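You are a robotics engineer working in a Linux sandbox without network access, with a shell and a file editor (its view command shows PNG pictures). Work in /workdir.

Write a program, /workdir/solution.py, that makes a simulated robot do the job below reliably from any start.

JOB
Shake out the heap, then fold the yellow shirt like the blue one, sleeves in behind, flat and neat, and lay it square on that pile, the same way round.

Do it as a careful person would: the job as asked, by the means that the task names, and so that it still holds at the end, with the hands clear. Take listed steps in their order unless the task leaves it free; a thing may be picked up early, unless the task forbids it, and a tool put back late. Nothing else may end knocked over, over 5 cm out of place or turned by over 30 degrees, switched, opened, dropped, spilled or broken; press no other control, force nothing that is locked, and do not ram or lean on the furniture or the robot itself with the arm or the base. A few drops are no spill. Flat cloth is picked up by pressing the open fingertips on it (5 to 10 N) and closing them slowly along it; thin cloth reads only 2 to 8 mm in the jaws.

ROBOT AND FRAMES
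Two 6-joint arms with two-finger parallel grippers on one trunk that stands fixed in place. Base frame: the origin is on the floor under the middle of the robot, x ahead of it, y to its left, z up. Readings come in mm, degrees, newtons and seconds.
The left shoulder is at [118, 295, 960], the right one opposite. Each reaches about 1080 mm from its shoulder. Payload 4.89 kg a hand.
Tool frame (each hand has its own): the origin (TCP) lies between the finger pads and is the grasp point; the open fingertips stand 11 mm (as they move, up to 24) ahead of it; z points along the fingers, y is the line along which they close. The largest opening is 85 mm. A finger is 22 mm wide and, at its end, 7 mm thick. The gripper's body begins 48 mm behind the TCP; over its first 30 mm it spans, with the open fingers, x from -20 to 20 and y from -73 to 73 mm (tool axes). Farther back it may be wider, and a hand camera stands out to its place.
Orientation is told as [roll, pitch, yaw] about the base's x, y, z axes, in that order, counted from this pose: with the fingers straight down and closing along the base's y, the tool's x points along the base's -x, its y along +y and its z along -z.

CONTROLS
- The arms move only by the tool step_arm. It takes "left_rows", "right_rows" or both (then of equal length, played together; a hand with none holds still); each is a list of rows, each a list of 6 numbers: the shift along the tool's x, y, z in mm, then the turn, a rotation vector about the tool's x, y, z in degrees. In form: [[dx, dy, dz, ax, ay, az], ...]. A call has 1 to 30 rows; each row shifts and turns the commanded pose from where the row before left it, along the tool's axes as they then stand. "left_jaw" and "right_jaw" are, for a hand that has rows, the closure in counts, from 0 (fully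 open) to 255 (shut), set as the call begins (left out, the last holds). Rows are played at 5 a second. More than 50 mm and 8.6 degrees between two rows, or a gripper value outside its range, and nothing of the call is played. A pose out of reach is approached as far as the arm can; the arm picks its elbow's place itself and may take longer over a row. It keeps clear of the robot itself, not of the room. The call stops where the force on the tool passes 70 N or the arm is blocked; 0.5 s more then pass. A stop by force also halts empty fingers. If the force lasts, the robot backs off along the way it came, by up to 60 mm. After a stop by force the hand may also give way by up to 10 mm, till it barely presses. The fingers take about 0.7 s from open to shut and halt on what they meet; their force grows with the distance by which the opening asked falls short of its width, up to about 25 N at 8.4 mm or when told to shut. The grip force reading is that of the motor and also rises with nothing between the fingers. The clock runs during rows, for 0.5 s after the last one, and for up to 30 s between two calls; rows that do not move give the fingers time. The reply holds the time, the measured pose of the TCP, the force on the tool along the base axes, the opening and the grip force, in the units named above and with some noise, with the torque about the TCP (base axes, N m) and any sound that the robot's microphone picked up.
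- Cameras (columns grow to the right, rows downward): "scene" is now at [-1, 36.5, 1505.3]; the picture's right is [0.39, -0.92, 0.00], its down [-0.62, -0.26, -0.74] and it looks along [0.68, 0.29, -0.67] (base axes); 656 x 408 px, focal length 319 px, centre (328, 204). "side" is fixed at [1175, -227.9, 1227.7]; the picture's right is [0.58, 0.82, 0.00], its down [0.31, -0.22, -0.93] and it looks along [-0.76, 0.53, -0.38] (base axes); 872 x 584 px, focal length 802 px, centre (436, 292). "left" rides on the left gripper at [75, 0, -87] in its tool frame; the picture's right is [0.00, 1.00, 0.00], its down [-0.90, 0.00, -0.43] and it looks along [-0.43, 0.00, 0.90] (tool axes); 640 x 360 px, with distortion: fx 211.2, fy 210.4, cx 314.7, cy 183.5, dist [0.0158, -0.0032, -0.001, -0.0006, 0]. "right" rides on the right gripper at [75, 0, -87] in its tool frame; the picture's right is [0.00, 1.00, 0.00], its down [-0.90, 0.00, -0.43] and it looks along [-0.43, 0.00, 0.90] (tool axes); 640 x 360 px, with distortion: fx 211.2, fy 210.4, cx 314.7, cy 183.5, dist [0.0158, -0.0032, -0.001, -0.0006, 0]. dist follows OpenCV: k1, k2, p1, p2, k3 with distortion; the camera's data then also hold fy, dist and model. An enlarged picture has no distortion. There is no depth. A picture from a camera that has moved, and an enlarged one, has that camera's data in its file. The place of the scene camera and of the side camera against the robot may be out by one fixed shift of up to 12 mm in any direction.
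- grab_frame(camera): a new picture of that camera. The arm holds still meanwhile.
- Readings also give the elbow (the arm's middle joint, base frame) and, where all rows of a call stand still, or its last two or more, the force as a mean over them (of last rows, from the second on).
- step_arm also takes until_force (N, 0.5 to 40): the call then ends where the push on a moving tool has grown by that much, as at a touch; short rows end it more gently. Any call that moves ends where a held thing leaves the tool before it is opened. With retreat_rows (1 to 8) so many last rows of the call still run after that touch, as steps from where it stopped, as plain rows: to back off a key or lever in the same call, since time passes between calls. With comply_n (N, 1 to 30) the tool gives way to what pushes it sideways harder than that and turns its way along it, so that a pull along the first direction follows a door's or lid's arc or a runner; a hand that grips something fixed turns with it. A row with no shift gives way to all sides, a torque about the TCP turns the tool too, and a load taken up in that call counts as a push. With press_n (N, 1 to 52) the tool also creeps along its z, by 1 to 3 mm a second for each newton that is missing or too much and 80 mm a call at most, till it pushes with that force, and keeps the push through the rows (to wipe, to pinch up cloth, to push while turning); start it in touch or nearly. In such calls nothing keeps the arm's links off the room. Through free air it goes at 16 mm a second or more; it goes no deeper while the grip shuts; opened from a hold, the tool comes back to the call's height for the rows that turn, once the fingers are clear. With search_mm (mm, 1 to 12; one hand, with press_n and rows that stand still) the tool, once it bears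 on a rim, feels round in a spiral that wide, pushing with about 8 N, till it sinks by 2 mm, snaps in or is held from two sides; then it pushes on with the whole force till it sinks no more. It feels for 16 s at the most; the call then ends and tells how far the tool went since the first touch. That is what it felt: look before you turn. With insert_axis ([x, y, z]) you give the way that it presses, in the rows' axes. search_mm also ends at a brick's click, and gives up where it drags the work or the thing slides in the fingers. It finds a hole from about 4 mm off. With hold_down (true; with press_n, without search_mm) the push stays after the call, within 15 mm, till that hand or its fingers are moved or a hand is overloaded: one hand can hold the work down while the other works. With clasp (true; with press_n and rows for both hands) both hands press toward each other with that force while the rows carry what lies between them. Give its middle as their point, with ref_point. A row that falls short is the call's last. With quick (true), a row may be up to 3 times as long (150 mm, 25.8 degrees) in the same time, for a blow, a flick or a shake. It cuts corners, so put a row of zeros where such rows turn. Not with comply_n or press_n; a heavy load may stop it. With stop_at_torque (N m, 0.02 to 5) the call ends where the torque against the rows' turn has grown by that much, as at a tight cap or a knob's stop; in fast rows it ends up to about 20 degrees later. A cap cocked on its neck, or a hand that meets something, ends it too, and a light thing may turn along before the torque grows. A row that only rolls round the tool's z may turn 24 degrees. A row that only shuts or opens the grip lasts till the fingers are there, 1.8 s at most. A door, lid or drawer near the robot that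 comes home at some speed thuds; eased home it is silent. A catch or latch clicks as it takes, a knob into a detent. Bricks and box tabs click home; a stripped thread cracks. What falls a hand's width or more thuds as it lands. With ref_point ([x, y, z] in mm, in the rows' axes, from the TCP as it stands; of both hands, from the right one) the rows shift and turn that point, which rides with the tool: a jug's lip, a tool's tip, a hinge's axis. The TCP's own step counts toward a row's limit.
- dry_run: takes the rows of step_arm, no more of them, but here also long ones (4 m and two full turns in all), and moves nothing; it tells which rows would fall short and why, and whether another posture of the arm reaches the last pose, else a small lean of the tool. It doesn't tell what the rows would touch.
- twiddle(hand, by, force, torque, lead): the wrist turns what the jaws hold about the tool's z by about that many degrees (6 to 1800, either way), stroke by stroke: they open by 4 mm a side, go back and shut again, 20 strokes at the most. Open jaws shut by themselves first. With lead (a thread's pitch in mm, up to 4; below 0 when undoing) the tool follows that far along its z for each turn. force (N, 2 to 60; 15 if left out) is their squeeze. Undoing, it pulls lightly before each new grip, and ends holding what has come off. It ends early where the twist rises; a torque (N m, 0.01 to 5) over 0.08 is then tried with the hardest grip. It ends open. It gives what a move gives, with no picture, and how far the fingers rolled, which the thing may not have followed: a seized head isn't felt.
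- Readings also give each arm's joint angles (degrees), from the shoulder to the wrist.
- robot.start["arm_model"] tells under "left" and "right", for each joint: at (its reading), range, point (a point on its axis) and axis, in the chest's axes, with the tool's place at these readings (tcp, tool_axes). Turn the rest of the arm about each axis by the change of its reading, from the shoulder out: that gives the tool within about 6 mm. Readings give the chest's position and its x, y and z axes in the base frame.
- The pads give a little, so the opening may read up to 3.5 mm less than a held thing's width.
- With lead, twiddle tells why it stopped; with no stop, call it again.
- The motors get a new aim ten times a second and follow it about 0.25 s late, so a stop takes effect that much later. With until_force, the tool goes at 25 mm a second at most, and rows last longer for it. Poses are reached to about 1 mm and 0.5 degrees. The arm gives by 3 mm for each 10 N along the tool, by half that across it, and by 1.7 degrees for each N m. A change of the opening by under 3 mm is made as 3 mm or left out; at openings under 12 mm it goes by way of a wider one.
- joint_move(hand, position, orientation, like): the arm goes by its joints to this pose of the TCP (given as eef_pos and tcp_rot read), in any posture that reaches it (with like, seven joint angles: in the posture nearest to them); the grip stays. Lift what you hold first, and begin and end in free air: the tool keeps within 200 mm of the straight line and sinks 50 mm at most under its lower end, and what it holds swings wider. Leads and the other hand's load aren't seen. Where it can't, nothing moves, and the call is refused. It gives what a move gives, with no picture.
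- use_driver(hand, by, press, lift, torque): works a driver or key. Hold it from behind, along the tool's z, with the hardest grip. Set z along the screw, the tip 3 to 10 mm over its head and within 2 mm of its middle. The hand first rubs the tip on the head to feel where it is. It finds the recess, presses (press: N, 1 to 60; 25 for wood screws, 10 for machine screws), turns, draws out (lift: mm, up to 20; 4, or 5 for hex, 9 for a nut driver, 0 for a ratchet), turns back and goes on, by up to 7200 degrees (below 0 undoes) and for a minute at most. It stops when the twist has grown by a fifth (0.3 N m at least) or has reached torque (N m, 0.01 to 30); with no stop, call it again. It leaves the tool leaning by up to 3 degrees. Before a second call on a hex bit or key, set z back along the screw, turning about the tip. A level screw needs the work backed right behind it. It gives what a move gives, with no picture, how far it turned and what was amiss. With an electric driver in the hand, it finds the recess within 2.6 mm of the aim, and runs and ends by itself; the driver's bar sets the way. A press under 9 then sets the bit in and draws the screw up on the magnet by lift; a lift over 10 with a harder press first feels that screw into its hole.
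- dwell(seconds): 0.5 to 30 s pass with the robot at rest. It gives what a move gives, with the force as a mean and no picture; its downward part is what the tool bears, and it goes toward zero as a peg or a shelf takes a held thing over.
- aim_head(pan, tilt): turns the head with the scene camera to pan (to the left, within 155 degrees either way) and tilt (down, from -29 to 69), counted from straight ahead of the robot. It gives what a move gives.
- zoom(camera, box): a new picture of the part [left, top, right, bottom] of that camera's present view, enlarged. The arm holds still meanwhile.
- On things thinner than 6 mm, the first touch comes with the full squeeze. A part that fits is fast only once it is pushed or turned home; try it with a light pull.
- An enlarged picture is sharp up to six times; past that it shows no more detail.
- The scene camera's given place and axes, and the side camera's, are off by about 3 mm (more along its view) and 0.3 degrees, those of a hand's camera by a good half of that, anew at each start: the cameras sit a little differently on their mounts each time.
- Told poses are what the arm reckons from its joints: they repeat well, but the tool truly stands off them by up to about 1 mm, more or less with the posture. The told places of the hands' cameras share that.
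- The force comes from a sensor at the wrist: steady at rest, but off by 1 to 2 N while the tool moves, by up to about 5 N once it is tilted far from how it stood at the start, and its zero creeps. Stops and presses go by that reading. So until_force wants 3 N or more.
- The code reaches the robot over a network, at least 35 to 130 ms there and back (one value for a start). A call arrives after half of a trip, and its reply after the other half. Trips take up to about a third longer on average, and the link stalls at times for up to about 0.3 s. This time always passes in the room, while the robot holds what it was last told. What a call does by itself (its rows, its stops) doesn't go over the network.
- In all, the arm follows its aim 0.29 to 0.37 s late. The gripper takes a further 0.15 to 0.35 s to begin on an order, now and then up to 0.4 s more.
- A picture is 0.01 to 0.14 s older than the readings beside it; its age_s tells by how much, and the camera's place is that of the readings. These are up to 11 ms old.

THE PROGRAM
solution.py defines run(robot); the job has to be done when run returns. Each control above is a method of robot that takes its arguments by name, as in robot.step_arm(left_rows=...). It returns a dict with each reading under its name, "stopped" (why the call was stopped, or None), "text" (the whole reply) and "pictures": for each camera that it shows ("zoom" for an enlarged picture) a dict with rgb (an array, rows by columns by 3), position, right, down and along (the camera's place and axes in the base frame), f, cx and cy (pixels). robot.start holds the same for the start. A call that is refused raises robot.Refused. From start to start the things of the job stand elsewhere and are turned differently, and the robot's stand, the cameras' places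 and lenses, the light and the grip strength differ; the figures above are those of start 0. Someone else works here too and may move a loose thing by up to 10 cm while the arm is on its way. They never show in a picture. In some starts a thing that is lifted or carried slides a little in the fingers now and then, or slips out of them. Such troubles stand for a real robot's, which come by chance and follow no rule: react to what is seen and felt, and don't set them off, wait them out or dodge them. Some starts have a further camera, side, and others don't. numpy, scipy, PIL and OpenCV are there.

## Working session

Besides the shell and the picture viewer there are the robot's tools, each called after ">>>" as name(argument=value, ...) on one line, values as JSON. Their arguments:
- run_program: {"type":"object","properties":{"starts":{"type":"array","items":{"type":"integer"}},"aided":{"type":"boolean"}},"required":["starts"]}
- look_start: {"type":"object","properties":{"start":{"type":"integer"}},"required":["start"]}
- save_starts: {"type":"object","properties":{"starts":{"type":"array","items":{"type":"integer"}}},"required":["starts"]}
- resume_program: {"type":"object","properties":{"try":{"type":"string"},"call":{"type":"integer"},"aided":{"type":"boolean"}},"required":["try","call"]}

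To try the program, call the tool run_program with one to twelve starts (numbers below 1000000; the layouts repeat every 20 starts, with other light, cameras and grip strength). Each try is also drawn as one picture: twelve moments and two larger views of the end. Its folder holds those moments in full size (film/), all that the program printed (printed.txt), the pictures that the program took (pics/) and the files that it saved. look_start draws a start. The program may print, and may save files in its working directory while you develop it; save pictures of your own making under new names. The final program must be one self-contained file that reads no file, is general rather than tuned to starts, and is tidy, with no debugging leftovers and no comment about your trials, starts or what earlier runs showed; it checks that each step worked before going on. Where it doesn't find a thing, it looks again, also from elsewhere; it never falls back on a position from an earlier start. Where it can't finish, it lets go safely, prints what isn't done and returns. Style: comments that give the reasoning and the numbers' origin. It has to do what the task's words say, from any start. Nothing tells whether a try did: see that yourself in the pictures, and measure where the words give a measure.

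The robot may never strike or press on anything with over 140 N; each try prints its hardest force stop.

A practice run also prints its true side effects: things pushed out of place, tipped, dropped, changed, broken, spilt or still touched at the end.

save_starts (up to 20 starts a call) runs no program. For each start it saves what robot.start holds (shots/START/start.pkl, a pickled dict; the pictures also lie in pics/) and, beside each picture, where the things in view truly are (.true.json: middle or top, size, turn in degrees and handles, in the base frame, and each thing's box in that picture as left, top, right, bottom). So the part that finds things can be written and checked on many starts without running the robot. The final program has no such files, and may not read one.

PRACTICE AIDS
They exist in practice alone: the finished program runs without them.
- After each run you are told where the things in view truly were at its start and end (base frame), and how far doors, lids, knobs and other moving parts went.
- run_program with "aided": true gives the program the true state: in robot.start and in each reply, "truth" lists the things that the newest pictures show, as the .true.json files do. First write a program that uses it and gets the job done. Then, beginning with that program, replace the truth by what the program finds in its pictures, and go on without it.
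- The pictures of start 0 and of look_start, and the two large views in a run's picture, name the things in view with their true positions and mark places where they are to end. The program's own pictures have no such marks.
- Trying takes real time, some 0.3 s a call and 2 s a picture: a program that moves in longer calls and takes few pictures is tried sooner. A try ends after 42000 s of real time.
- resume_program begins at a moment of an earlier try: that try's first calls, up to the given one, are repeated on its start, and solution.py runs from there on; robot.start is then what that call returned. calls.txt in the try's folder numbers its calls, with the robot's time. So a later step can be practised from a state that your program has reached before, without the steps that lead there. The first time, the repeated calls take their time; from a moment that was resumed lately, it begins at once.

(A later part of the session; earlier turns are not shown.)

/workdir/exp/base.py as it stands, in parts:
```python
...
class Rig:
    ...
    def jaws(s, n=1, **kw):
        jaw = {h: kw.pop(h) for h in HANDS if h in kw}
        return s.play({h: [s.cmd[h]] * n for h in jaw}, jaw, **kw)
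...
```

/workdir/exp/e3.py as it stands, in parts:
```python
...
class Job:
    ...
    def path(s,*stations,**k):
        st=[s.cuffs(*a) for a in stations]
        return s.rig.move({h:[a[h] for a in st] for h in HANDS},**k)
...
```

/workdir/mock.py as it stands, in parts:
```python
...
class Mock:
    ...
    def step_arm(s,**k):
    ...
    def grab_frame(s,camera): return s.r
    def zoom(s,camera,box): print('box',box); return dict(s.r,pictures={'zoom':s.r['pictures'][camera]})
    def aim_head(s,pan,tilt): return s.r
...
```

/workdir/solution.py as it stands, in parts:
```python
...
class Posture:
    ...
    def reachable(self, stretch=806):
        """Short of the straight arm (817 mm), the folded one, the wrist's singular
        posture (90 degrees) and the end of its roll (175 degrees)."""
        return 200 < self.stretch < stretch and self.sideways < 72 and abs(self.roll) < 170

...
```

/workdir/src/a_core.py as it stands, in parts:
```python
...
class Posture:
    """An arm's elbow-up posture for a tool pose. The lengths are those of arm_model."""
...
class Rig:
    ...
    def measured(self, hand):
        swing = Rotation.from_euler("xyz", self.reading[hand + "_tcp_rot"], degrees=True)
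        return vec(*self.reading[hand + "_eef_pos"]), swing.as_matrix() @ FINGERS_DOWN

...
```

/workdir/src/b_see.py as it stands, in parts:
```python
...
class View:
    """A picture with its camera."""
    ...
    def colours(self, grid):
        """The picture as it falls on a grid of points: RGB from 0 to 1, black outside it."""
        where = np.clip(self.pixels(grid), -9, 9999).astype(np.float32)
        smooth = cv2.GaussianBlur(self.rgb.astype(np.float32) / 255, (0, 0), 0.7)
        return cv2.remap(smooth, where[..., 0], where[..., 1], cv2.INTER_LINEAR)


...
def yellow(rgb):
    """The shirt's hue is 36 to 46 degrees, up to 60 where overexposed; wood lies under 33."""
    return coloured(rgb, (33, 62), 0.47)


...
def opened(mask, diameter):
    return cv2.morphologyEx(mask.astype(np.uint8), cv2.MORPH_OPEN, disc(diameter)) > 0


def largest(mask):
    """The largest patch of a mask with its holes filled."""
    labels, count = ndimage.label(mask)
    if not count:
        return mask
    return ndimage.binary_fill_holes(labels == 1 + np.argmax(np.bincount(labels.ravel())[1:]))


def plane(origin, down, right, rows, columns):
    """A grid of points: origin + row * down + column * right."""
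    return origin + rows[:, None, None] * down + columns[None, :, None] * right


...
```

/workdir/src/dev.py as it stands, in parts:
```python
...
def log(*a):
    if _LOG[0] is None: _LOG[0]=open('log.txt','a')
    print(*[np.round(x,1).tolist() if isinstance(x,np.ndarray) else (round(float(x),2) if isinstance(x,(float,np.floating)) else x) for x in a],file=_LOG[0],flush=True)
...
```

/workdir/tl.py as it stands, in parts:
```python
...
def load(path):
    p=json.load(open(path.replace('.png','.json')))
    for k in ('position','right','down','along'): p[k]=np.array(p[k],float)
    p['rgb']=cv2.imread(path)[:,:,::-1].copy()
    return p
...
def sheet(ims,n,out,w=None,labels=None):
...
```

View /workdir/v/a.jpg

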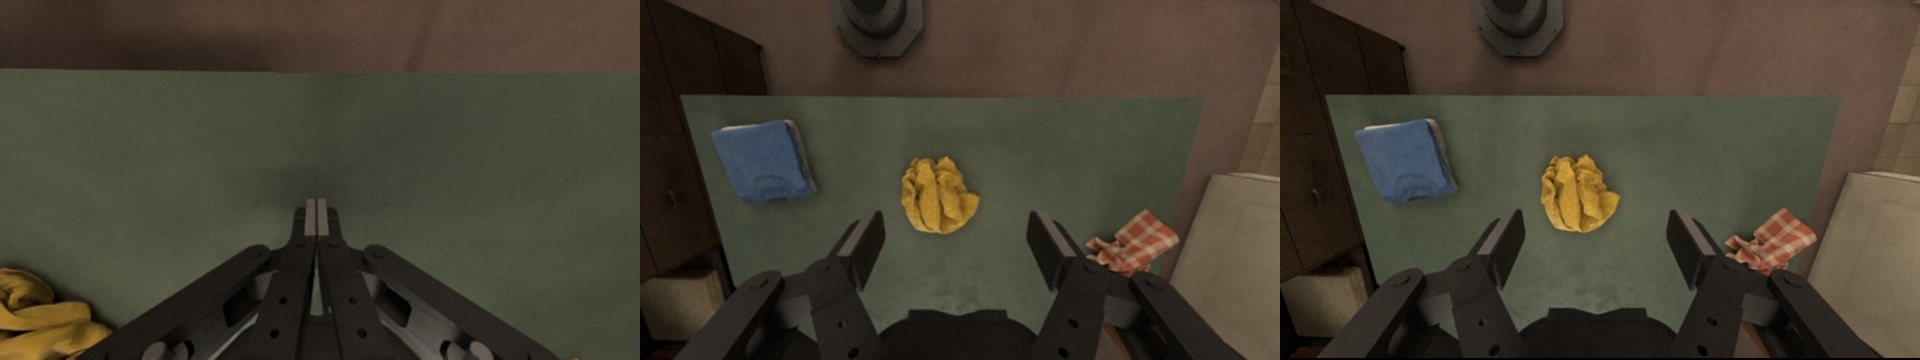

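```bash
cd /workdir; grep -E "DRY|GAP|step_arm|TEXT" runs/008_start0/log.txt | cut -c1-380; ls runs/008_start0/pics; python3 - <<'E'
from tl import *
fs=sorted(glob.glob('runs/008_start0/pics/0[0-9][0-9]_s*.png'))[2:]
sheet([cv2.imread(f) for f in fs],3,'v/a.jpg',640)
E
```

```text
DRY x 140 0 0 gap -73.39 roll -7.12 39.57 st 603.42 712.38 {'stopped': None, 'text': 'every row is in reach', 'every row is in reach': '', 'truth': [{'name': 'yellow shirt', 'centre': [749.0, 329.0, 753.0], 'corners': [[845.0, 306.0, 754.0], [760.0, 447.0, 736.0], [655.0, 361.0, 754.0], [770.0, 244.0, 737.0]], 'top_z': 800.0, 'own_corners': [[662.0, 290.0, 732.0], [659.0, 359.0
DRY y 140 0 0 gap 0.45 roll -101.72 -68.22 st 639.74 703.17 {'stopped': None, 'text': 'every row is in reach', 'every row is in reach': '', 'truth': [{'name': 'yellow shirt', 'centre': [749.0, 329.0, 753.0], 'corners': [[845.0, 306.0, 754.0], [760.0, 447.0, 736.0], [655.0, 361.0, 754.0], [770.0, 244.0, 737.0]], 'top_z': 800.0, 'own_corners': [[662.0, 290.0, 732.0], [659.0, 359.
DRY yout 140 0 0 gap 24.0 roll 78.28 -68.22 st 639.74 703.17 {'stopped': None, 'text': 'every row is in reach', 'every row is in reach': '', 'truth': [{'name': 'yellow shirt', 'centre': [749.0, 329.0, 753.0], 'corners': [[845.0, 306.0, 754.0], [760.0, 447.0, 736.0], [655.0, 361.0, 754.0], [770.0, 244.0, 737.0]], 'top_z': 800.0, 'own_corners': [[662.0, 290.0, 732.0], [659.0, 359
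DRY x 140 -10 25 gap 81.63 roll -6.58 42.34 st 650.78 646.22 {'stopped': None, 'text': 'every row is in reach', 'every row is in reach': '', 'truth': [{'name': 'yellow shirt', 'centre': [749.0, 329.0, 753.0], 'corners': [[845.0, 306.0, 754.0], [760.0, 447.0, 736.0], [655.0, 361.0, 754.0], [770.0, 244.0, 737.0]], 'top_z': 800.0, 'own_corners': [[662.0, 290.0, 732.0], [659.0, 359
DRY y 140 -10 25 gap 81.63 roll -98.24 -74.83 st 622.88 647.32 {'stopped': None, 'text': 'every row is in reach', 'every row is in reach': '', 'truth': [{'name': 'yellow shirt', 'centre': [749.0, 329.0, 753.0], 'corners': [[845.0, 306.0, 754.0], [760.0, 447.0, 736.0], [655.0, 361.0, 754.0], [770.0, 244.0, 737.0]], 'top_z': 800.0, 'own_corners': [[662.0, 290.0, 732.0], [659.0, 3
DRY yout 140 -10 25 gap 139.32 roll 81.76 -74.83 st 622.88 647.32 {'stopped': None, 'text': 'every row is in reach', 'every row is in reach': '', 'truth': [{'name': 'yellow shirt', 'centre': [749.0, 329.0, 753.0], 'corners': [[845.0, 306.0, 754.0], [760.0, 447.0, 736.0], [655.0, 361.0, 754.0], [770.0, 244.0, 737.0]], 'top_z': 800.0, 'own_corners': [[662.0, 290.0, 732.0], [659.0
DRY x 100 0 0 gap -102.83 roll -7.55 39.57 st 564.85 712.38 {'stopped': None, 'text': 'left hand would fall short: row 1 (row 1: the arm would meet the other arm; short by 63.0 mm and 0.0 degrees; another posture of the arm reaches the last pose)\nright hand would fall short: row 1 (row 1: the arm would meet the other arm; short by 48.0 mm and 0.0 degrees; another posture of th
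DRY y 100 0 0 gap -34.46 roll -104.73 -68.22 st 655.76 703.17 {'stopped': None, 'text': 'every row is in reach', 'every row is in reach': '', 'truth': [{'name': 'yellow shirt', 'centre': [749.0, 329.0, 753.0], 'corners': [[845.0, 306.0, 754.0], [760.0, 447.0, 736.0], [655.0, 361.0, 754.0], [770.0, 244.0, 737.0]], 'top_z': 800.0, 'own_corners': [[662.0, 290.0, 732.0], [659.0, 35
DRY yout 100 0 0 gap -16.0 roll 75.27 -68.22 st 655.76 703.17 {'stopped': None, 'text': 'every row is in reach', 'every row is in reach': '', 'truth': [{'name': 'yellow shirt', 'centre': [749.0, 329.0, 753.0], 'corners': [[845.0, 306.0, 754.0], [760.0, 447.0, 736.0], [655.0, 361.0, 754.0], [770.0, 244.0, 737.0]], 'top_z': 800.0, 'own_corners': [[662.0, 290.0, 732.0], [659.0, 35
DRY x 100 -10 25 gap 41.64 roll -6.95 42.34 st 612.1 646.22 {'stopped': None, 'text': 'every row is in reach', 'every row is in reach': '', 'truth': [{'name': 'yellow shirt', 'centre': [749.0, 329.0, 753.0], 'corners': [[845.0, 306.0, 754.0], [760.0, 447.0, 736.0], [655.0, 361.0, 754.0], [770.0, 244.0, 737.0]], 'top_z': 800.0, 'own_corners': [[662.0, 290.0, 732.0], [659.0, 359.
DRY y 100 -10 25 gap 41.64 roll -101.41 -74.83 st 636.66 647.32 {'stopped': None, 'text': 'every row is in reach', 'every row is in reach': '', 'truth': [{'name': 'yellow shirt', 'centre': [749.0, 329.0, 753.0], 'corners': [[845.0, 306.0, 754.0], [760.0, 447.0, 736.0], [655.0, 361.0, 754.0], [770.0, 244.0, 737.0]], 'top_z': 800.0, 'own_corners': [[662.0, 290.0, 732.0], [659.0, 
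DRY yout 100 -10 25 gap 99.33 roll 78.59 -74.83 st 636.66 647.32 {'stopped': None, 'text': 'every row is in reach', 'every row is in reach': '', 'truth': [{'name': 'yellow shirt', 'centre': [749.0, 329.0, 753.0], 'corners': [[845.0, 306.0, 754.0], [760.0, 447.0, 736.0], [655.0, 361.0, 754.0], [770.0, 244.0, 737.0]], 'top_z': 800.0, 'own_corners': [[662.0, 290.0, 732.0], [659.0,
DRY x 70 0 0 gap -83.86 roll -7.91 39.57 st 536.03 712.38 {'stopped': None, 'text': 'left hand would fall short: row 1 (row 1: the arm would meet the other arm; short by 63.0 mm and 0.0 degrees; another posture of the arm reaches the last pose)\nright hand would fall short: row 1 (row 1: the arm would meet the other arm; short by 48.0 mm and 0.0 degrees; another posture of the 
DRY y 70 0 0 gap -46.92 roll -106.92 -68.22 st 668.92 703.17 {'stopped': None, 'text': 'left hand would fall short: row 1 (row 1: the arm would meet the other arm; short by 12.0 mm and 2.0 degrees; another posture of the arm reaches the last pose)', 'left hand would fall short': 'row 1 (row 1: the arm would meet the other arm; short by 12.0 mm and 2.0 degrees; another posture o
DRY yout 70 0 0 gap -46.0 roll 73.08 -68.22 st 668.92 703.17 {'stopped': None, 'text': 'every row is in reach', 'every row is in reach': '', 'truth': [{'name': 'yellow shirt', 'centre': [749.0, 329.0, 753.0], 'corners': [[845.0, 306.0, 754.0], [760.0, 447.0, 736.0], [655.0, 361.0, 754.0], [770.0, 244.0, 737.0]], 'top_z': 800.0, 'own_corners': [[662.0, 290.0, 732.0], [659.0, 359
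DRY x 70 -10 25 gap 11.66 roll -7.26 42.34 st 583.19 646.22 {'stopped': None, 'text': 'every row is in reach', 'every row is in reach': '', 'truth': [{'name': 'yellow shirt', 'centre': [749.0, 329.0, 753.0], 'corners': [[845.0, 306.0, 754.0], [760.0, 447.0, 736.0], [655.0, 361.0, 754.0], [770.0, 244.0, 737.0]], 'top_z': 800.0, 'own_corners': [[662.0, 290.0, 732.0], [659.0, 359.
DRY y 70 -10 25 gap 11.66 roll -103.73 -74.83 st 648.25 647.32 {'stopped': None, 'text': 'every row is in reach', 'every row is in reach': '', 'truth': [{'name': 'yellow shirt', 'centre': [749.0, 329.0, 753.0], 'corners': [[845.0, 306.0, 754.0], [760.0, 447.0, 736.0], [655.0, 361.0, 754.0], [770.0, 244.0, 737.0]], 'top_z': 800.0, 'own_corners': [[662.0, 290.0, 732.0], [659.0, 3
DRY yout 70 -10 25 gap 69.35 roll 76.27 -74.83 st 648.25 647.32 {'stopped': None, 'text': 'every row is in reach', 'every row is in reach': '', 'truth': [{'name': 'yellow shirt', 'centre': [749.0, 329.0, 753.0], 'corners': [[845.0, 306.0, 754.0], [760.0, 447.0, 736.0], [655.0, 361.0, 754.0], [770.0, 244.0, 737.0]], 'top_z': 800.0, 'own_corners': [[662.0, 290.0, 732.0], [659.0, 
DRY hemA gap 46.28 roll -9.63 37.17 st 725.2 667.97 {'stopped': None, 'text': 'every row is in reach', 'every row is in reach': '', 'truth': [{'name': 'yellow shirt', 'centre': [749.0, 329.0, 753.0], 'corners': [[845.0, 306.0, 754.0], [760.0, 447.0, 736.0], [655.0, 361.0, 754.0], [770.0, 244.0, 737.0]], 'top_z': 800.0, 'own_corners': [[662.0, 290.0, 732.0], [659.0, 359.0, 733.0
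DRY hemA high gap 62.36 roll 11.93 -7.22 st 807.04 787.9 {'stopped': None, 'text': 'every row is in reach', 'every row is in reach': '', 'truth': [{'name': 'yellow shirt', 'centre': [749.0, 329.0, 753.0], 'corners': [[845.0, 306.0, 754.0], [760.0, 447.0, 736.0], [655.0, 361.0, 754.0], [770.0, 244.0, 737.0]], 'top_z': 800.0, 'own_corners': [[662.0, 290.0, 732.0], [659.0, 359.0, 
DRY hemB gap -16.35 roll -13.98 28.92 st 481.27 782.51 {'stopped': None, 'text': 'every row is in reach', 'every row is in reach': '', 'truth': [{'name': 'yellow shirt', 'centre': [749.0, 329.0, 753.0], 'corners': [[845.0, 306.0, 754.0], [760.0, 447.0, 736.0], [655.0, 361.0, 754.0], [770.0, 244.0, 737.0]], 'top_z': 800.0, 'own_corners': [[662.0, 290.0, 732.0], [659.0, 359.0, 73
#22 step_arm 8 {'quick': True, 'left_jaw': 255, 'right_jaw': 255} t=5.8 real=26 | l [743.6, 129.8, 906.1] [-0.2, 10.0, 0.0] F[-0.1, 0.2, -0.4] w0.0 | r [589.7, 129.9, 906.6] [-0.1, -25.0, 0.3] F[0.8, 0.0, 0.4] w0.0 
GAP -24.69
#25 step_arm 2 {} t=7.2 real=34 | l [740.6, 129.9, 905.1] [-0.1, 2.4, 0.0] F[-0.1, 0.3, -0.2] w0.0 | r [595.0, 130.7, 905.5] [-0.3, -10.1, 0.2] F[0.2, -0.1, -0.2] w0.0 
GAP -68.25
#26 step_arm 2 {} t=9.1 real=40 | l [740.7, 129.9, 905.1] [-0.1, 2.4, 0.0] F[0.0, 0.5, 0.1] w0.0 | r [596.3, 129.7, 904.8] [-0.2, -10.1, 0.2] F[0.0, -0.3, 0.4] w0.0 
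000_left.json
000_left.png
000_right.json
000_right.png
000_scene.json
000_scene.png
000_side.json
000_side.png
024_scene.json
024_scene.png
025_side.json
025_side.png
028_side.json
028_side.png
```

View /workdir/v/a.jpg

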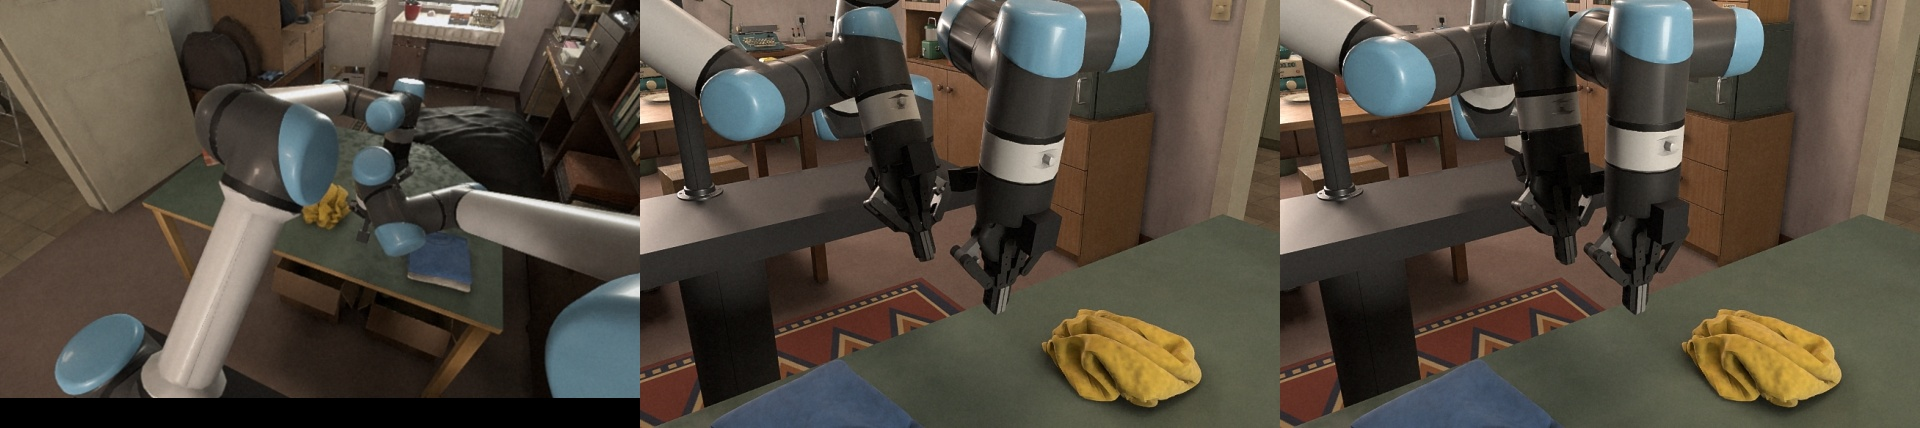

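```bash
cd /workdir
python3 - <<'E'
from tl import *
ims=[];lab=[]
for s in (3,4,6,1,8,5):
    fs=sorted(glob.glob(f'runs/004_start{s}/pics/*_zoom.png'))
    big=[f for f in fs if abs(json.load(open(f.replace('.png','.json')))['f']-600)<60]
    hs=sorted(glob.glob(f'runs/004_start{s}/pics/*_left.png')+glob.glob(f'runs/004_start{s}/pics/*_right.png'))
    k=max(i for i,f in enumerate(fs) if f<hs[-1])
    for f in [fs[k],hs[-1],fs[k+1],fs[k+2]]:
        ims.append(cv2.imread(f)); lab.append(f'{s}:'+os.path.basename(f)[:3])
sheet(ims,4,'v/a.jpg',440,lab)
E
```

```text
(no output)
```

View /workdir/v/a.jpg

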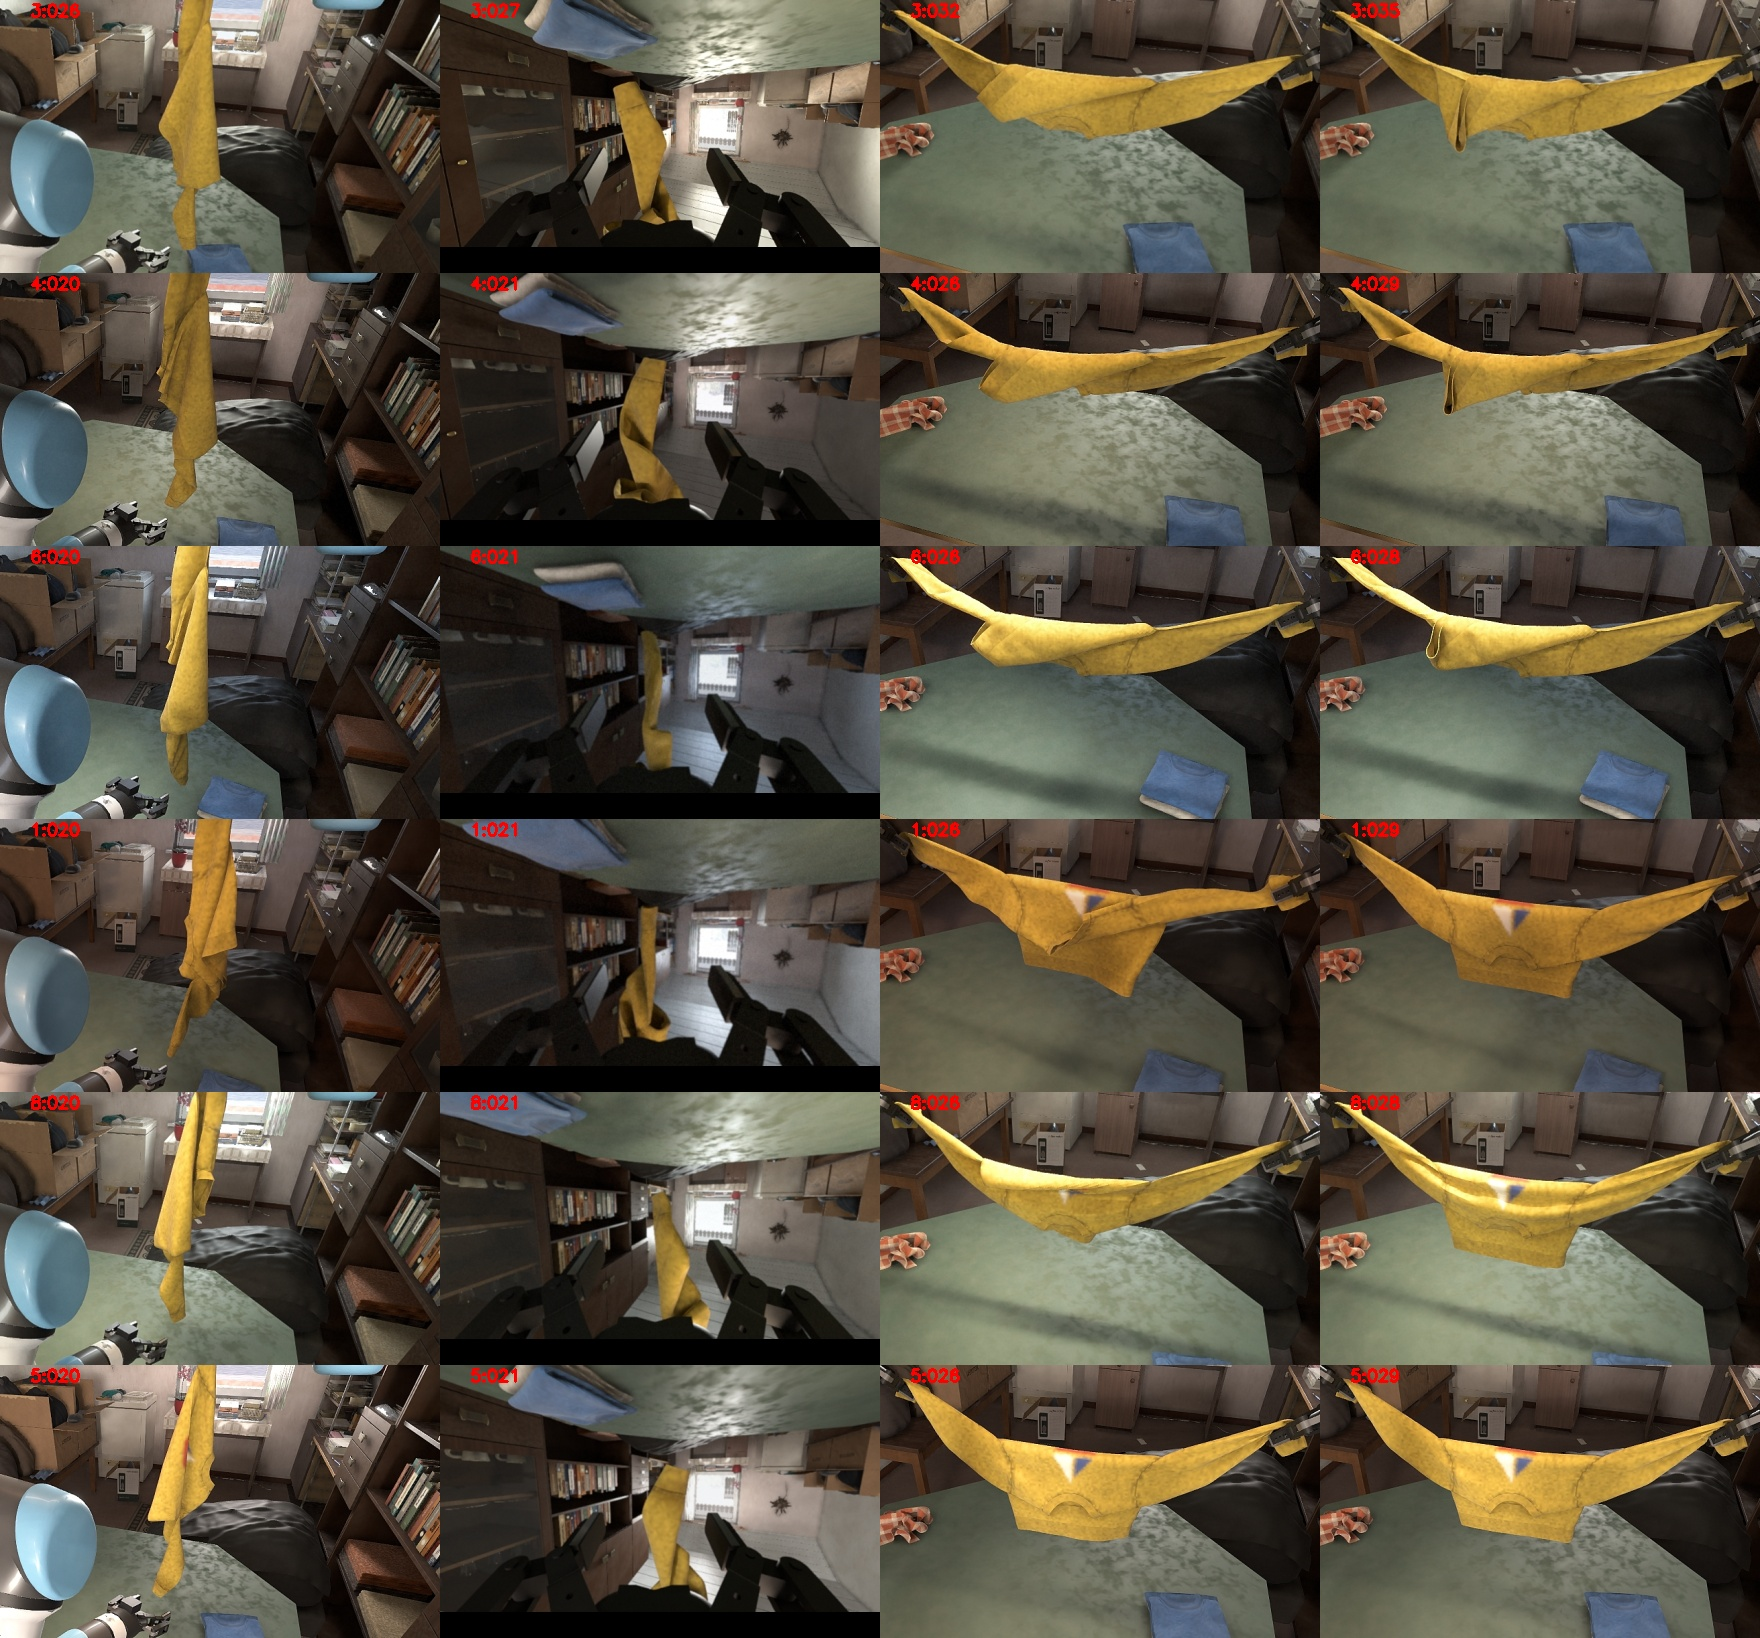

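```bash
cd /workdir; cp src/a_core.py exp/a_core_old.py; cat > src/a_core.py <<'E'
import itertools

import cv2
import numpy as np
from scipy import ndimage
from scipy.spatial.distance import cdist
from scipy.spatial.transform import Rotation

HANDS = ("left", "right")
SIDE = {"left": 1, "right": -1}
OTHER = {"left": "right", "right": "left"}
UP = np.array([0.0, 0.0, 1.0])
FINGERS_DOWN = np.diag([-1.0, 1.0, -1.0])
TIPS = 24.0  # the shut fingertips stand this far ahead of the TCP
WIDE = 85.0  # the largest opening


class Setback(Exception):
    """A step did not work out; the text says which."""


# ---------------------------------------------------------------- geometry

def vec(*numbers):
    return np.array(numbers, float)


def norm(v):
    return float(np.linalg.norm(v))


def level(heading):
    """The horizontal unit vector with this heading (degrees from ahead to the left)."""
    angle = np.radians(heading)
    return np.stack([np.cos(angle), np.sin(angle), 0 * angle], axis=-1)


def heading_of(v):
    return np.degrees(np.arctan2(v[..., 1], v[..., 0]))


def nearest(angle, to, period=360):
    """The angle, give or take whole periods, that lies nearest to another."""
    return to + (angle - to + period / 2) % period - period / 2


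def at_height(point, z):
    return vec(point[0], point[1], z)


def pose(point, heading=0.0, lean=0.0, tilt=0.0):
    """A hand's pose as six numbers, which can be added and blended. The point is that of
    the shut fingertips. The jaws close across `heading`, with the camera behind. From
    straight down, the tips are swung forward by `lean`, which leaves both at one height,
    and to the left by `tilt`."""
    return vec(*point, heading, lean, tilt)


def axes_of(poses):
    angles = poses[..., [3, 5, 4]] * (1, 1, -1)
    return Rotation.from_euler("ZXY", angles, degrees=True).as_matrix() @ FINGERS_DOWN


def ahead(start, distance):
    """The pose that far on along the fingers."""
    return start + pose(distance * axes_of(start)[:, 2])


def shoulder(hand):
    """Where the arm's first two axes cross, after arm_model."""
    return vec(60, 420 * SIDE[hand], 960)


class Postures:
    """An arm's elbow-up postures for a list of poses. The lengths are those of arm_model."""

    # Balls that cover the arm: two knuckles, the camera and the gripper's body (tool axes,
    # from the fingertips), then two on the wrist and four on the forearm.
    ON_HAND = np.array([(0, 45, -86), (0, -45, -86), (72, 0, -124), (0, 0, -149), (0, 0, -209)])
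    RADII = np.array([26, 26, 30, 42, 42] + [58] * 6)

    def __init__(self, hand, poses):
        points, axes, base = poses[:, :3], axes_of(poses), shoulder(hand)
        flange = points - (242 + TIPS) * axes[..., 2]
        radius = np.maximum(np.hypot(*(flange - base).T[:2]), 135)
        heading = heading_of(flange - base) + SIDE[hand] * np.degrees(np.arcsin(134 / radius))
        out, across = level(heading), level(heading + 90)
        link = np.cross(axes[..., 2], across)
        freedom = np.linalg.norm(link, axis=1)
        link /= np.maximum(freedom, 1e-6)[:, None]
        wrist = flange - 100 * link
        forward, above = np.sum((wrist - base) * out, axis=1), wrist[:, 2] - base[2]
        self.stretch = np.hypot(forward, above)
        cosine = (425 ** 2 + self.stretch ** 2 - 392 ** 2) / (2 * 425 * self.stretch)
        rise = (np.arctan2(above, forward) + np.arccos(np.clip(cosine, -1, 1)))[:, None]
        elbow = base + 425 * (np.cos(rise) * out + np.sin(rise) * UP)
        forearm_end = wrist + 127 * SIDE[hand] * across
        self.balls = np.stack([points + axes @ ball for ball in self.ON_HAND] + [flange, wrist]
                              + [forearm_end + share * (elbow - forearm_end)
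                                 for share in (0, .2, .4, .6)], axis=1)
        roll = np.degrees(np.arccos(np.clip(-np.sum(link * axes[..., 0], axis=1), -1, 1)))
        # Short of the straight arm (817 mm), the folded one, the wrist's singular posture
        # and the end of its roll (172 degrees).
        self.reachable = (self.stretch < 809) & (self.stretch > 200) & (freedom > .3) & (roll < 169)
        self.easy = self.reachable & (self.stretch < 796) & (freedom > .45) & (roll < 160)

    @classmethod
    def gaps(cls, first, second):
        """The clearance between each of one arm's postures and each of the other's."""
        apart = cdist(first.reshape(-1, 3), second.reshape(-1, 3))
        apart = apart.reshape(len(first), -1, len(second), len(cls.RADII))
        return ((apart - cls.RADII).min(3) - cls.RADII[:, None]).min(1)


# ---------------------------------------------------------------- moving

class Rig:
    """The robot, moved by poses in the base frame, clear of the table and the pile."""

    def __init__(self, robot):
        self.robot = robot
        self.reading = robot.start
        self.aim = {hand: self.measured(hand) for hand in HANDS}
        self.table = -np.inf  # the table's height, once it has been felt
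        self.pile = None
        self.overview = None

    def measured(self, hand):
        swing = Rotation.from_euler("xyz", self.reading[hand + "_tcp_rot"], degrees=True)
        heading, tilt, pitch = swing.as_euler("ZXY", degrees=True)
        tcp = vec(*self.reading[hand + "_eef_pos"])
        heading = nearest(heading, heading_of(tcp - shoulder(hand)))
        return ahead(pose(tcp, heading, -pitch, tilt), TIPS)

    def opening(self, hand):
        return self.reading[hand + "_gripper_width"]

    def holds(self, *hands):
        """Shut on nothing the jaws read 0; one layer of cloth is about a millimetre."""
        return all(0.6 < self.opening(hand) < 38 for hand in hands)

    def headroom(self, balls):
        """For each posture, how far the arm behind the fingers is from the table and pile."""
        room = balls[..., 2] - self.table
        if self.pile:
            above = np.maximum(balls[..., 2] - self.pile.middle[2], 0)
            room = np.minimum(room, np.hypot(self.pile.distance(balls), above))
        return (room - Postures.RADII).min(1)

    def settle(self, wishes, touching=False):
        """The poses that lean least from the wished ones while both arms reach and stay
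        clear, and the sum of the squared leans. Hands that are touching get no further
        tilt, as that would lift one fingertip."""
        changes = np.array([pose((0, 0, 0), 0, lean, tilt) for lean in range(-72, 73, 6)
                            for tilt in ([0] if touching else range(-45, 46, 15))
                            if abs(lean) <= 48 or not touching])
        costs = changes[:, 4] ** 2 + 2 * changes[:, 5] ** 2
        choices = []
        for hand, wish in wishes.items():
            arm = Postures(hand, wish + changes)
            good = np.flatnonzero(arm.easy & (self.headroom(arm.balls) > 9))
            good = good[np.argsort(costs[good], kind="stable")[:36]]
            if not len(good):
                return None, np.inf
            choices.append((good, arm.balls[good]))
        total = costs[choices[0][0]]
        if len(choices) == 2:
            total = total[:, None] + costs[choices[1][0]]
            total[Postures.gaps(choices[0][1], choices[1][1]) < 18] = np.inf
        best = np.unravel_index(np.argmin(total), total.shape)
        return {hand: wishes[hand] + changes[good[index]]
                for hand, (good, _), index in zip(wishes, choices, best)}, total[best]

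    def plan(self, ways, touching=(), empty=False):
        """Settle each stop of the hands' ways; `touching` numbers the stops on the cloth.
        Hands that are still empty may do it all turned half round. None if nothing fits."""
        best, least = None, np.inf
        for turns in itertools.product((0, 180) if empty else (0,), repeat=len(ways)):
            turned = {}
            for (hand, way), turn in zip(ways.items(), turns):
                turned[hand] = way = np.array(way)
                about = heading_of(way[0, :3] - shoulder(hand)) if empty else self.aim[hand][3]
                way[:, 3] += nearest(way[0, 3] + turn, about) - way[0, 3]
            # A wrist that has far to roll costs time: 90 degrees count as 13 of lean.
            cost = sum(2 * abs(way[0, 3] - self.aim[hand][3]) for hand, way in turned.items())
            stops = []
            for index, wishes in enumerate(zip(*turned.values())):
                stop, price = self.settle(dict(zip(ways, wishes)), index in touching)
                stops.append(stop)
                cost += price * (1 if index in touching else .2)
                if cost >= least:
                    break
            else:
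                best, least = {hand: [stop[hand] for stop in stops] for hand in ways}, cost
        return best

    def tracks(self, ways, speed, smooth=1, wait=0, rest=0):
        """One pose a row for each hand, in step through the stops at up to `speed` mm/s.
        `smooth` averages the progress over so many rows: over one period of its swing,
        that leaves hanging cloth at rest. `wait` and `rest` rows stand still at the
        beginning and at the end."""
        legs = max(len(way) for way in ways.values())
        ways = {hand: np.array([self.aim[hand], *way] + [way[-1]] * (legs - len(way)))
                for hand, way in ways.items()}
        steps = np.diff(np.array(list(ways.values())), axis=1)
        turning = np.abs(steps[..., 3:]).sum(2)
        # The TCP's step counts, which a turn about the tips adds to: 0.42 mm a degree.
        rows = np.maximum(np.linalg.norm(steps[..., :3], axis=2) * 5 / speed,
                          turning / (22 if speed > 230 else 8.4)).max(0)
        marks = np.concatenate([[0], np.cumsum(np.maximum(rows, 1e-3))])
        count = int(np.ceil(marks[-1]))
        pace = np.convolve(np.full(count, marks[-1] / count), np.full(smooth, 1 / smooth))
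        progress = np.cumsum(np.pad(pace, (wait, rest)))
        return {hand: np.stack([np.interp(progress, marks, column) for column in way.T], axis=1)
                for hand, way in ways.items()}

    def clear(self, tracks):
        """Whether the arms can follow the tracks without meeting anything."""
        count = len(next(iter(tracks.values())))
        arms = {hand: Postures(hand, tracks.get(hand, np.tile(self.aim[hand], (count, 1))))
                for hand in HANDS}
        return (Postures.gaps(arms["left"].balls, arms["right"].balls).diagonal().min() > -4
                and all(arms[hand].reachable.all() and self.headroom(arms[hand].balls).min() > 0
                        for hand in tracks))

    def play(self, tracks, jaws=None, pressing=False, **options):
        """Play the tracks; `jaws` gives openings in mm. Tells whether the hands got to the end."""
        for first in range(0, len(next(iter(tracks.values()))), 30):
            order = dict(options)
            for hand, track in tracks.items():
                poses = np.array([self.aim[hand], *track[first:first + 30]])
                axes = axes_of(poses)
                back = axes[:-1].transpose(0, 2, 1)
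                shifts = back @ np.diff(poses[:, :3] - TIPS * axes[..., 2], axis=0)[..., None]
                turns = Rotation.from_matrix(back @ axes[1:]).as_rotvec(degrees=True)
                order[hand + "_rows"] = np.hstack([shifts[..., 0], turns]).tolist()
                self.aim[hand] = poses[-1]
                if jaws and hand in jaws:
                    order[hand + "_jaw"] = int(round(255 * (1 - jaws[hand] / WIDE)))
            self.reading = self.robot.step_arm(**order)
            arrived = not self.reading["stopped"]
            for hand in tracks:
                # Rows count from the commanded pose. That is the aim unless the call was cut
                # short; under a push it lies deeper than the hand by what the arm gives.
                now = self.measured(hand)
                now[3] = nearest(now[3], self.aim[hand][3])
                miss, twist = norm((now - self.aim[hand])[:3]), norm((now - self.aim[hand])[3:])
                if "press_n" in options and not self.reading["stopped"]:
                    self.aim[hand] = ahead(now, .35 * options["press_n"])
                elif self.reading["stopped"] or twist > 2 or miss > (12 if pressing else 2.5):
                    self.aim[hand] = now
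                arrived = arrived and miss < 20 and twist < 8
            if not arrived:
                return False
        return True

    def move(self, ways, speed=230, jaws=None, smooth=1, wait=0, rest=0, **options):
        """Move the hands through their stops, if that is clear all the way."""
        tracks = ways and self.tracks(ways, speed, smooth, wait, rest)
        if not tracks or not self.clear(tracks):
            raise Setback("the arms found no clear way")
        if speed > 230:
            options["quick"] = True
        return self.play(tracks, jaws, **options)

    def travel(self, ways, jaws=None, speed=620):
        """Take empty hands along their ways: together if that is clear, else in turns."""
        orders = [ways] + [{hand: ([way[0]] if hand == first else [self.aim[hand]]) + way
                            for hand, way in ways.items()} for first in ways]
        for order in orders:
            if self.clear(self.tracks(order, speed)):
                return self.move(order, speed, jaws)
        raise Setback("the arms found no clear way")

    def grip(self, jaws, rows=5, **options):
        """Set the openings. Five rows cover the gripper's delay and its stroke."""
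        sway = np.outer(np.arange(rows)[::-1] % 2, pose((.3, 0, 0)))
        self.play({hand: self.aim[hand] + sway for hand in jaws}, jaws, **options)

    def picture(self, camera):
        return View(self.robot.grab_frame(camera=camera)["pictures"][camera])

    def turn_head(self, pan, tilt):
        self.robot.aim_head(pan=float(pan), tilt=float(tilt))
        self.overview = self.picture("scene")

    def close_up(self, points):
        """An enlarged picture from the head that takes in all these points."""
        pixels = self.overview.pixels(np.array(points))
        size = vec(*self.overview.rgb.shape[1::-1])
        low, high = np.clip(pixels.min(0), 0, size - 40), np.clip(pixels.max(0), 40, size)
        box = [int(number) for number in (*low, *high)]
        return View(self.robot.zoom(camera="scene", box=box)["pictures"]["zoom"])


E
cat > /tmp/b.py <<'E'
from tl import *
exec(open('src/a_core.py').read()+open('src/b_see.py').read())
import re
for s in (0,1,2,3,4,5,6,8,9,11,12,13):
    fs=sorted(glob.glob(f'runs/004_start{s}/pics/*_zoom.png'))
    hs=sorted(glob.glob(f'runs/004_start{s}/pics/*_left.png')+glob.glob(f'runs/004_start{s}/pics/*_right.png'))
    k=max(i for i,f in enumerate(fs) if f<hs[-1])
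    out=[]
    for f in fs[k+1:k+3]:
        v=View(load(f)); g=plane(vec(680,200,1240),-UP,vec(0,-1,0),np.arange(0,480,3.),np.arange(-210,210,3.))
        m=largest(opened(yellow(v.colours(g)),3))
        top=np.argmax(m,0); bot=len(m)-np.argmax(m[::-1],0)
        line=np.median(top); d=(bot-line)*3
        out.append((int(line*3),int(d.max()),int((d>d.max()-45).sum()*3),int((d>195).sum()*3)))
    print(s,out)
# table colour
for i in range(20):
    v=View(load(f'shots/{i}/pics/000_left.png'))
    g=plane(vec(900,700,730),vec(-1,0,0),vec(0,-1,0),np.arange(0,600,4.),np.arange(0,500,4.)); c=v.colours(g)
    E={0:515,1:465,2:465,3:515,4:515,5:415,6:465,7:515,8:415,9:515,10:465,11:365,12:415,13:465,14:465,15:465,16:465,17:415,18:465,19:465}[i]
    ok=c.sum(2)>.05; L=np.log(c+.01); ch=L[...,1:]-L[...,:1]
    a=ch[ok&(g[...,0]>E+10)&(g[...,0]<E+70)]; b=ch[ok&(g[...,0]<E-10)&(g[...,0]>E-50)]
    if len(a) and len(b): print(i,np.median(a,0).round(2),np.median(b,0).round(2),np.percentile(np.linalg.norm(a-np.median(a,0),axis=1),80).round(2))
E
python3 /tmp/b.py
```

```text
0 [(69, 243, 270, 270), (69, 231, 267, 267)]
1 [(33, 237, 240, 237), (66, 213, 255, 252)]
2 [(57, 210, 255, 198), (57, 210, 252, 246)]
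3 [(48, 141, 336, 0), (54, 201, 51, 15)]
4 [(58, 145, 159, 0), (60, 165, 90, 0)]
5 [(72, 219, 252, 216), (72, 207, 255, 237)]
6 [(69, 111, 378, 0), (70, 118, 312, 0)]
8 [(81, 138, 207, 0), (78, 198, 249, 3)]
9 [(45, 180, 219, 0), (54, 210, 252, 246)]
11 [(3, 234, 261, 261), (9, 228, 264, 258)]
12 [(75, 219, 255, 234), (75, 207, 252, 168)]
13 [(58, 220, 252, 246), (60, 219, 255, 249)]
0 [ 0.03 -0.22] [-0.25 -0.48] 0.02
1 [ 0.01 -0.21] [-0.3  -0.52] 0.03
2 [ 0.02 -0.22] [-0.33 -0.65] 0.03
3 [ 0.02 -0.24] [-0.26 -0.52] 0.03
4 [ 0.01 -0.2 ] [-0.28 -0.54] 0.04
5 [ 0.03 -0.19] [-0.26 -0.45] 0.03
6 [ 0.09 -0.06] [-0.21 -0.35] 0.03
7 [ 0.   -0.19] [-0.26 -0.42] 0.02
8 [ 0.04 -0.2 ] [-0.25 -0.49] 0.03
9 [ 0.07 -0.06] [-0.26 -0.42] 0.05
10 [ 0.06 -0.11] [-0.24 -0.41] 0.03
12 [ 0.04 -0.14] [-0.27 -0.45] 0.03
13 [ 0.03 -0.15] [-0.26 -0.45] 0.03
14 [ 0.06 -0.13] [-0.26 -0.47] 0.02
15 [-0.   -0.19] [-0.32 -0.55] 0.05
16 [ 0.04 -0.16] [-0.26 -0.49] 0.04
17 [ 0.06 -0.11] [-0.23 -0.38] 0.03
18 [ 0.06 -0.09] [-0.25 -0.41] 0.03
19 [ 0.08 -0.11] [-0.2  -0.36] 0.02
```

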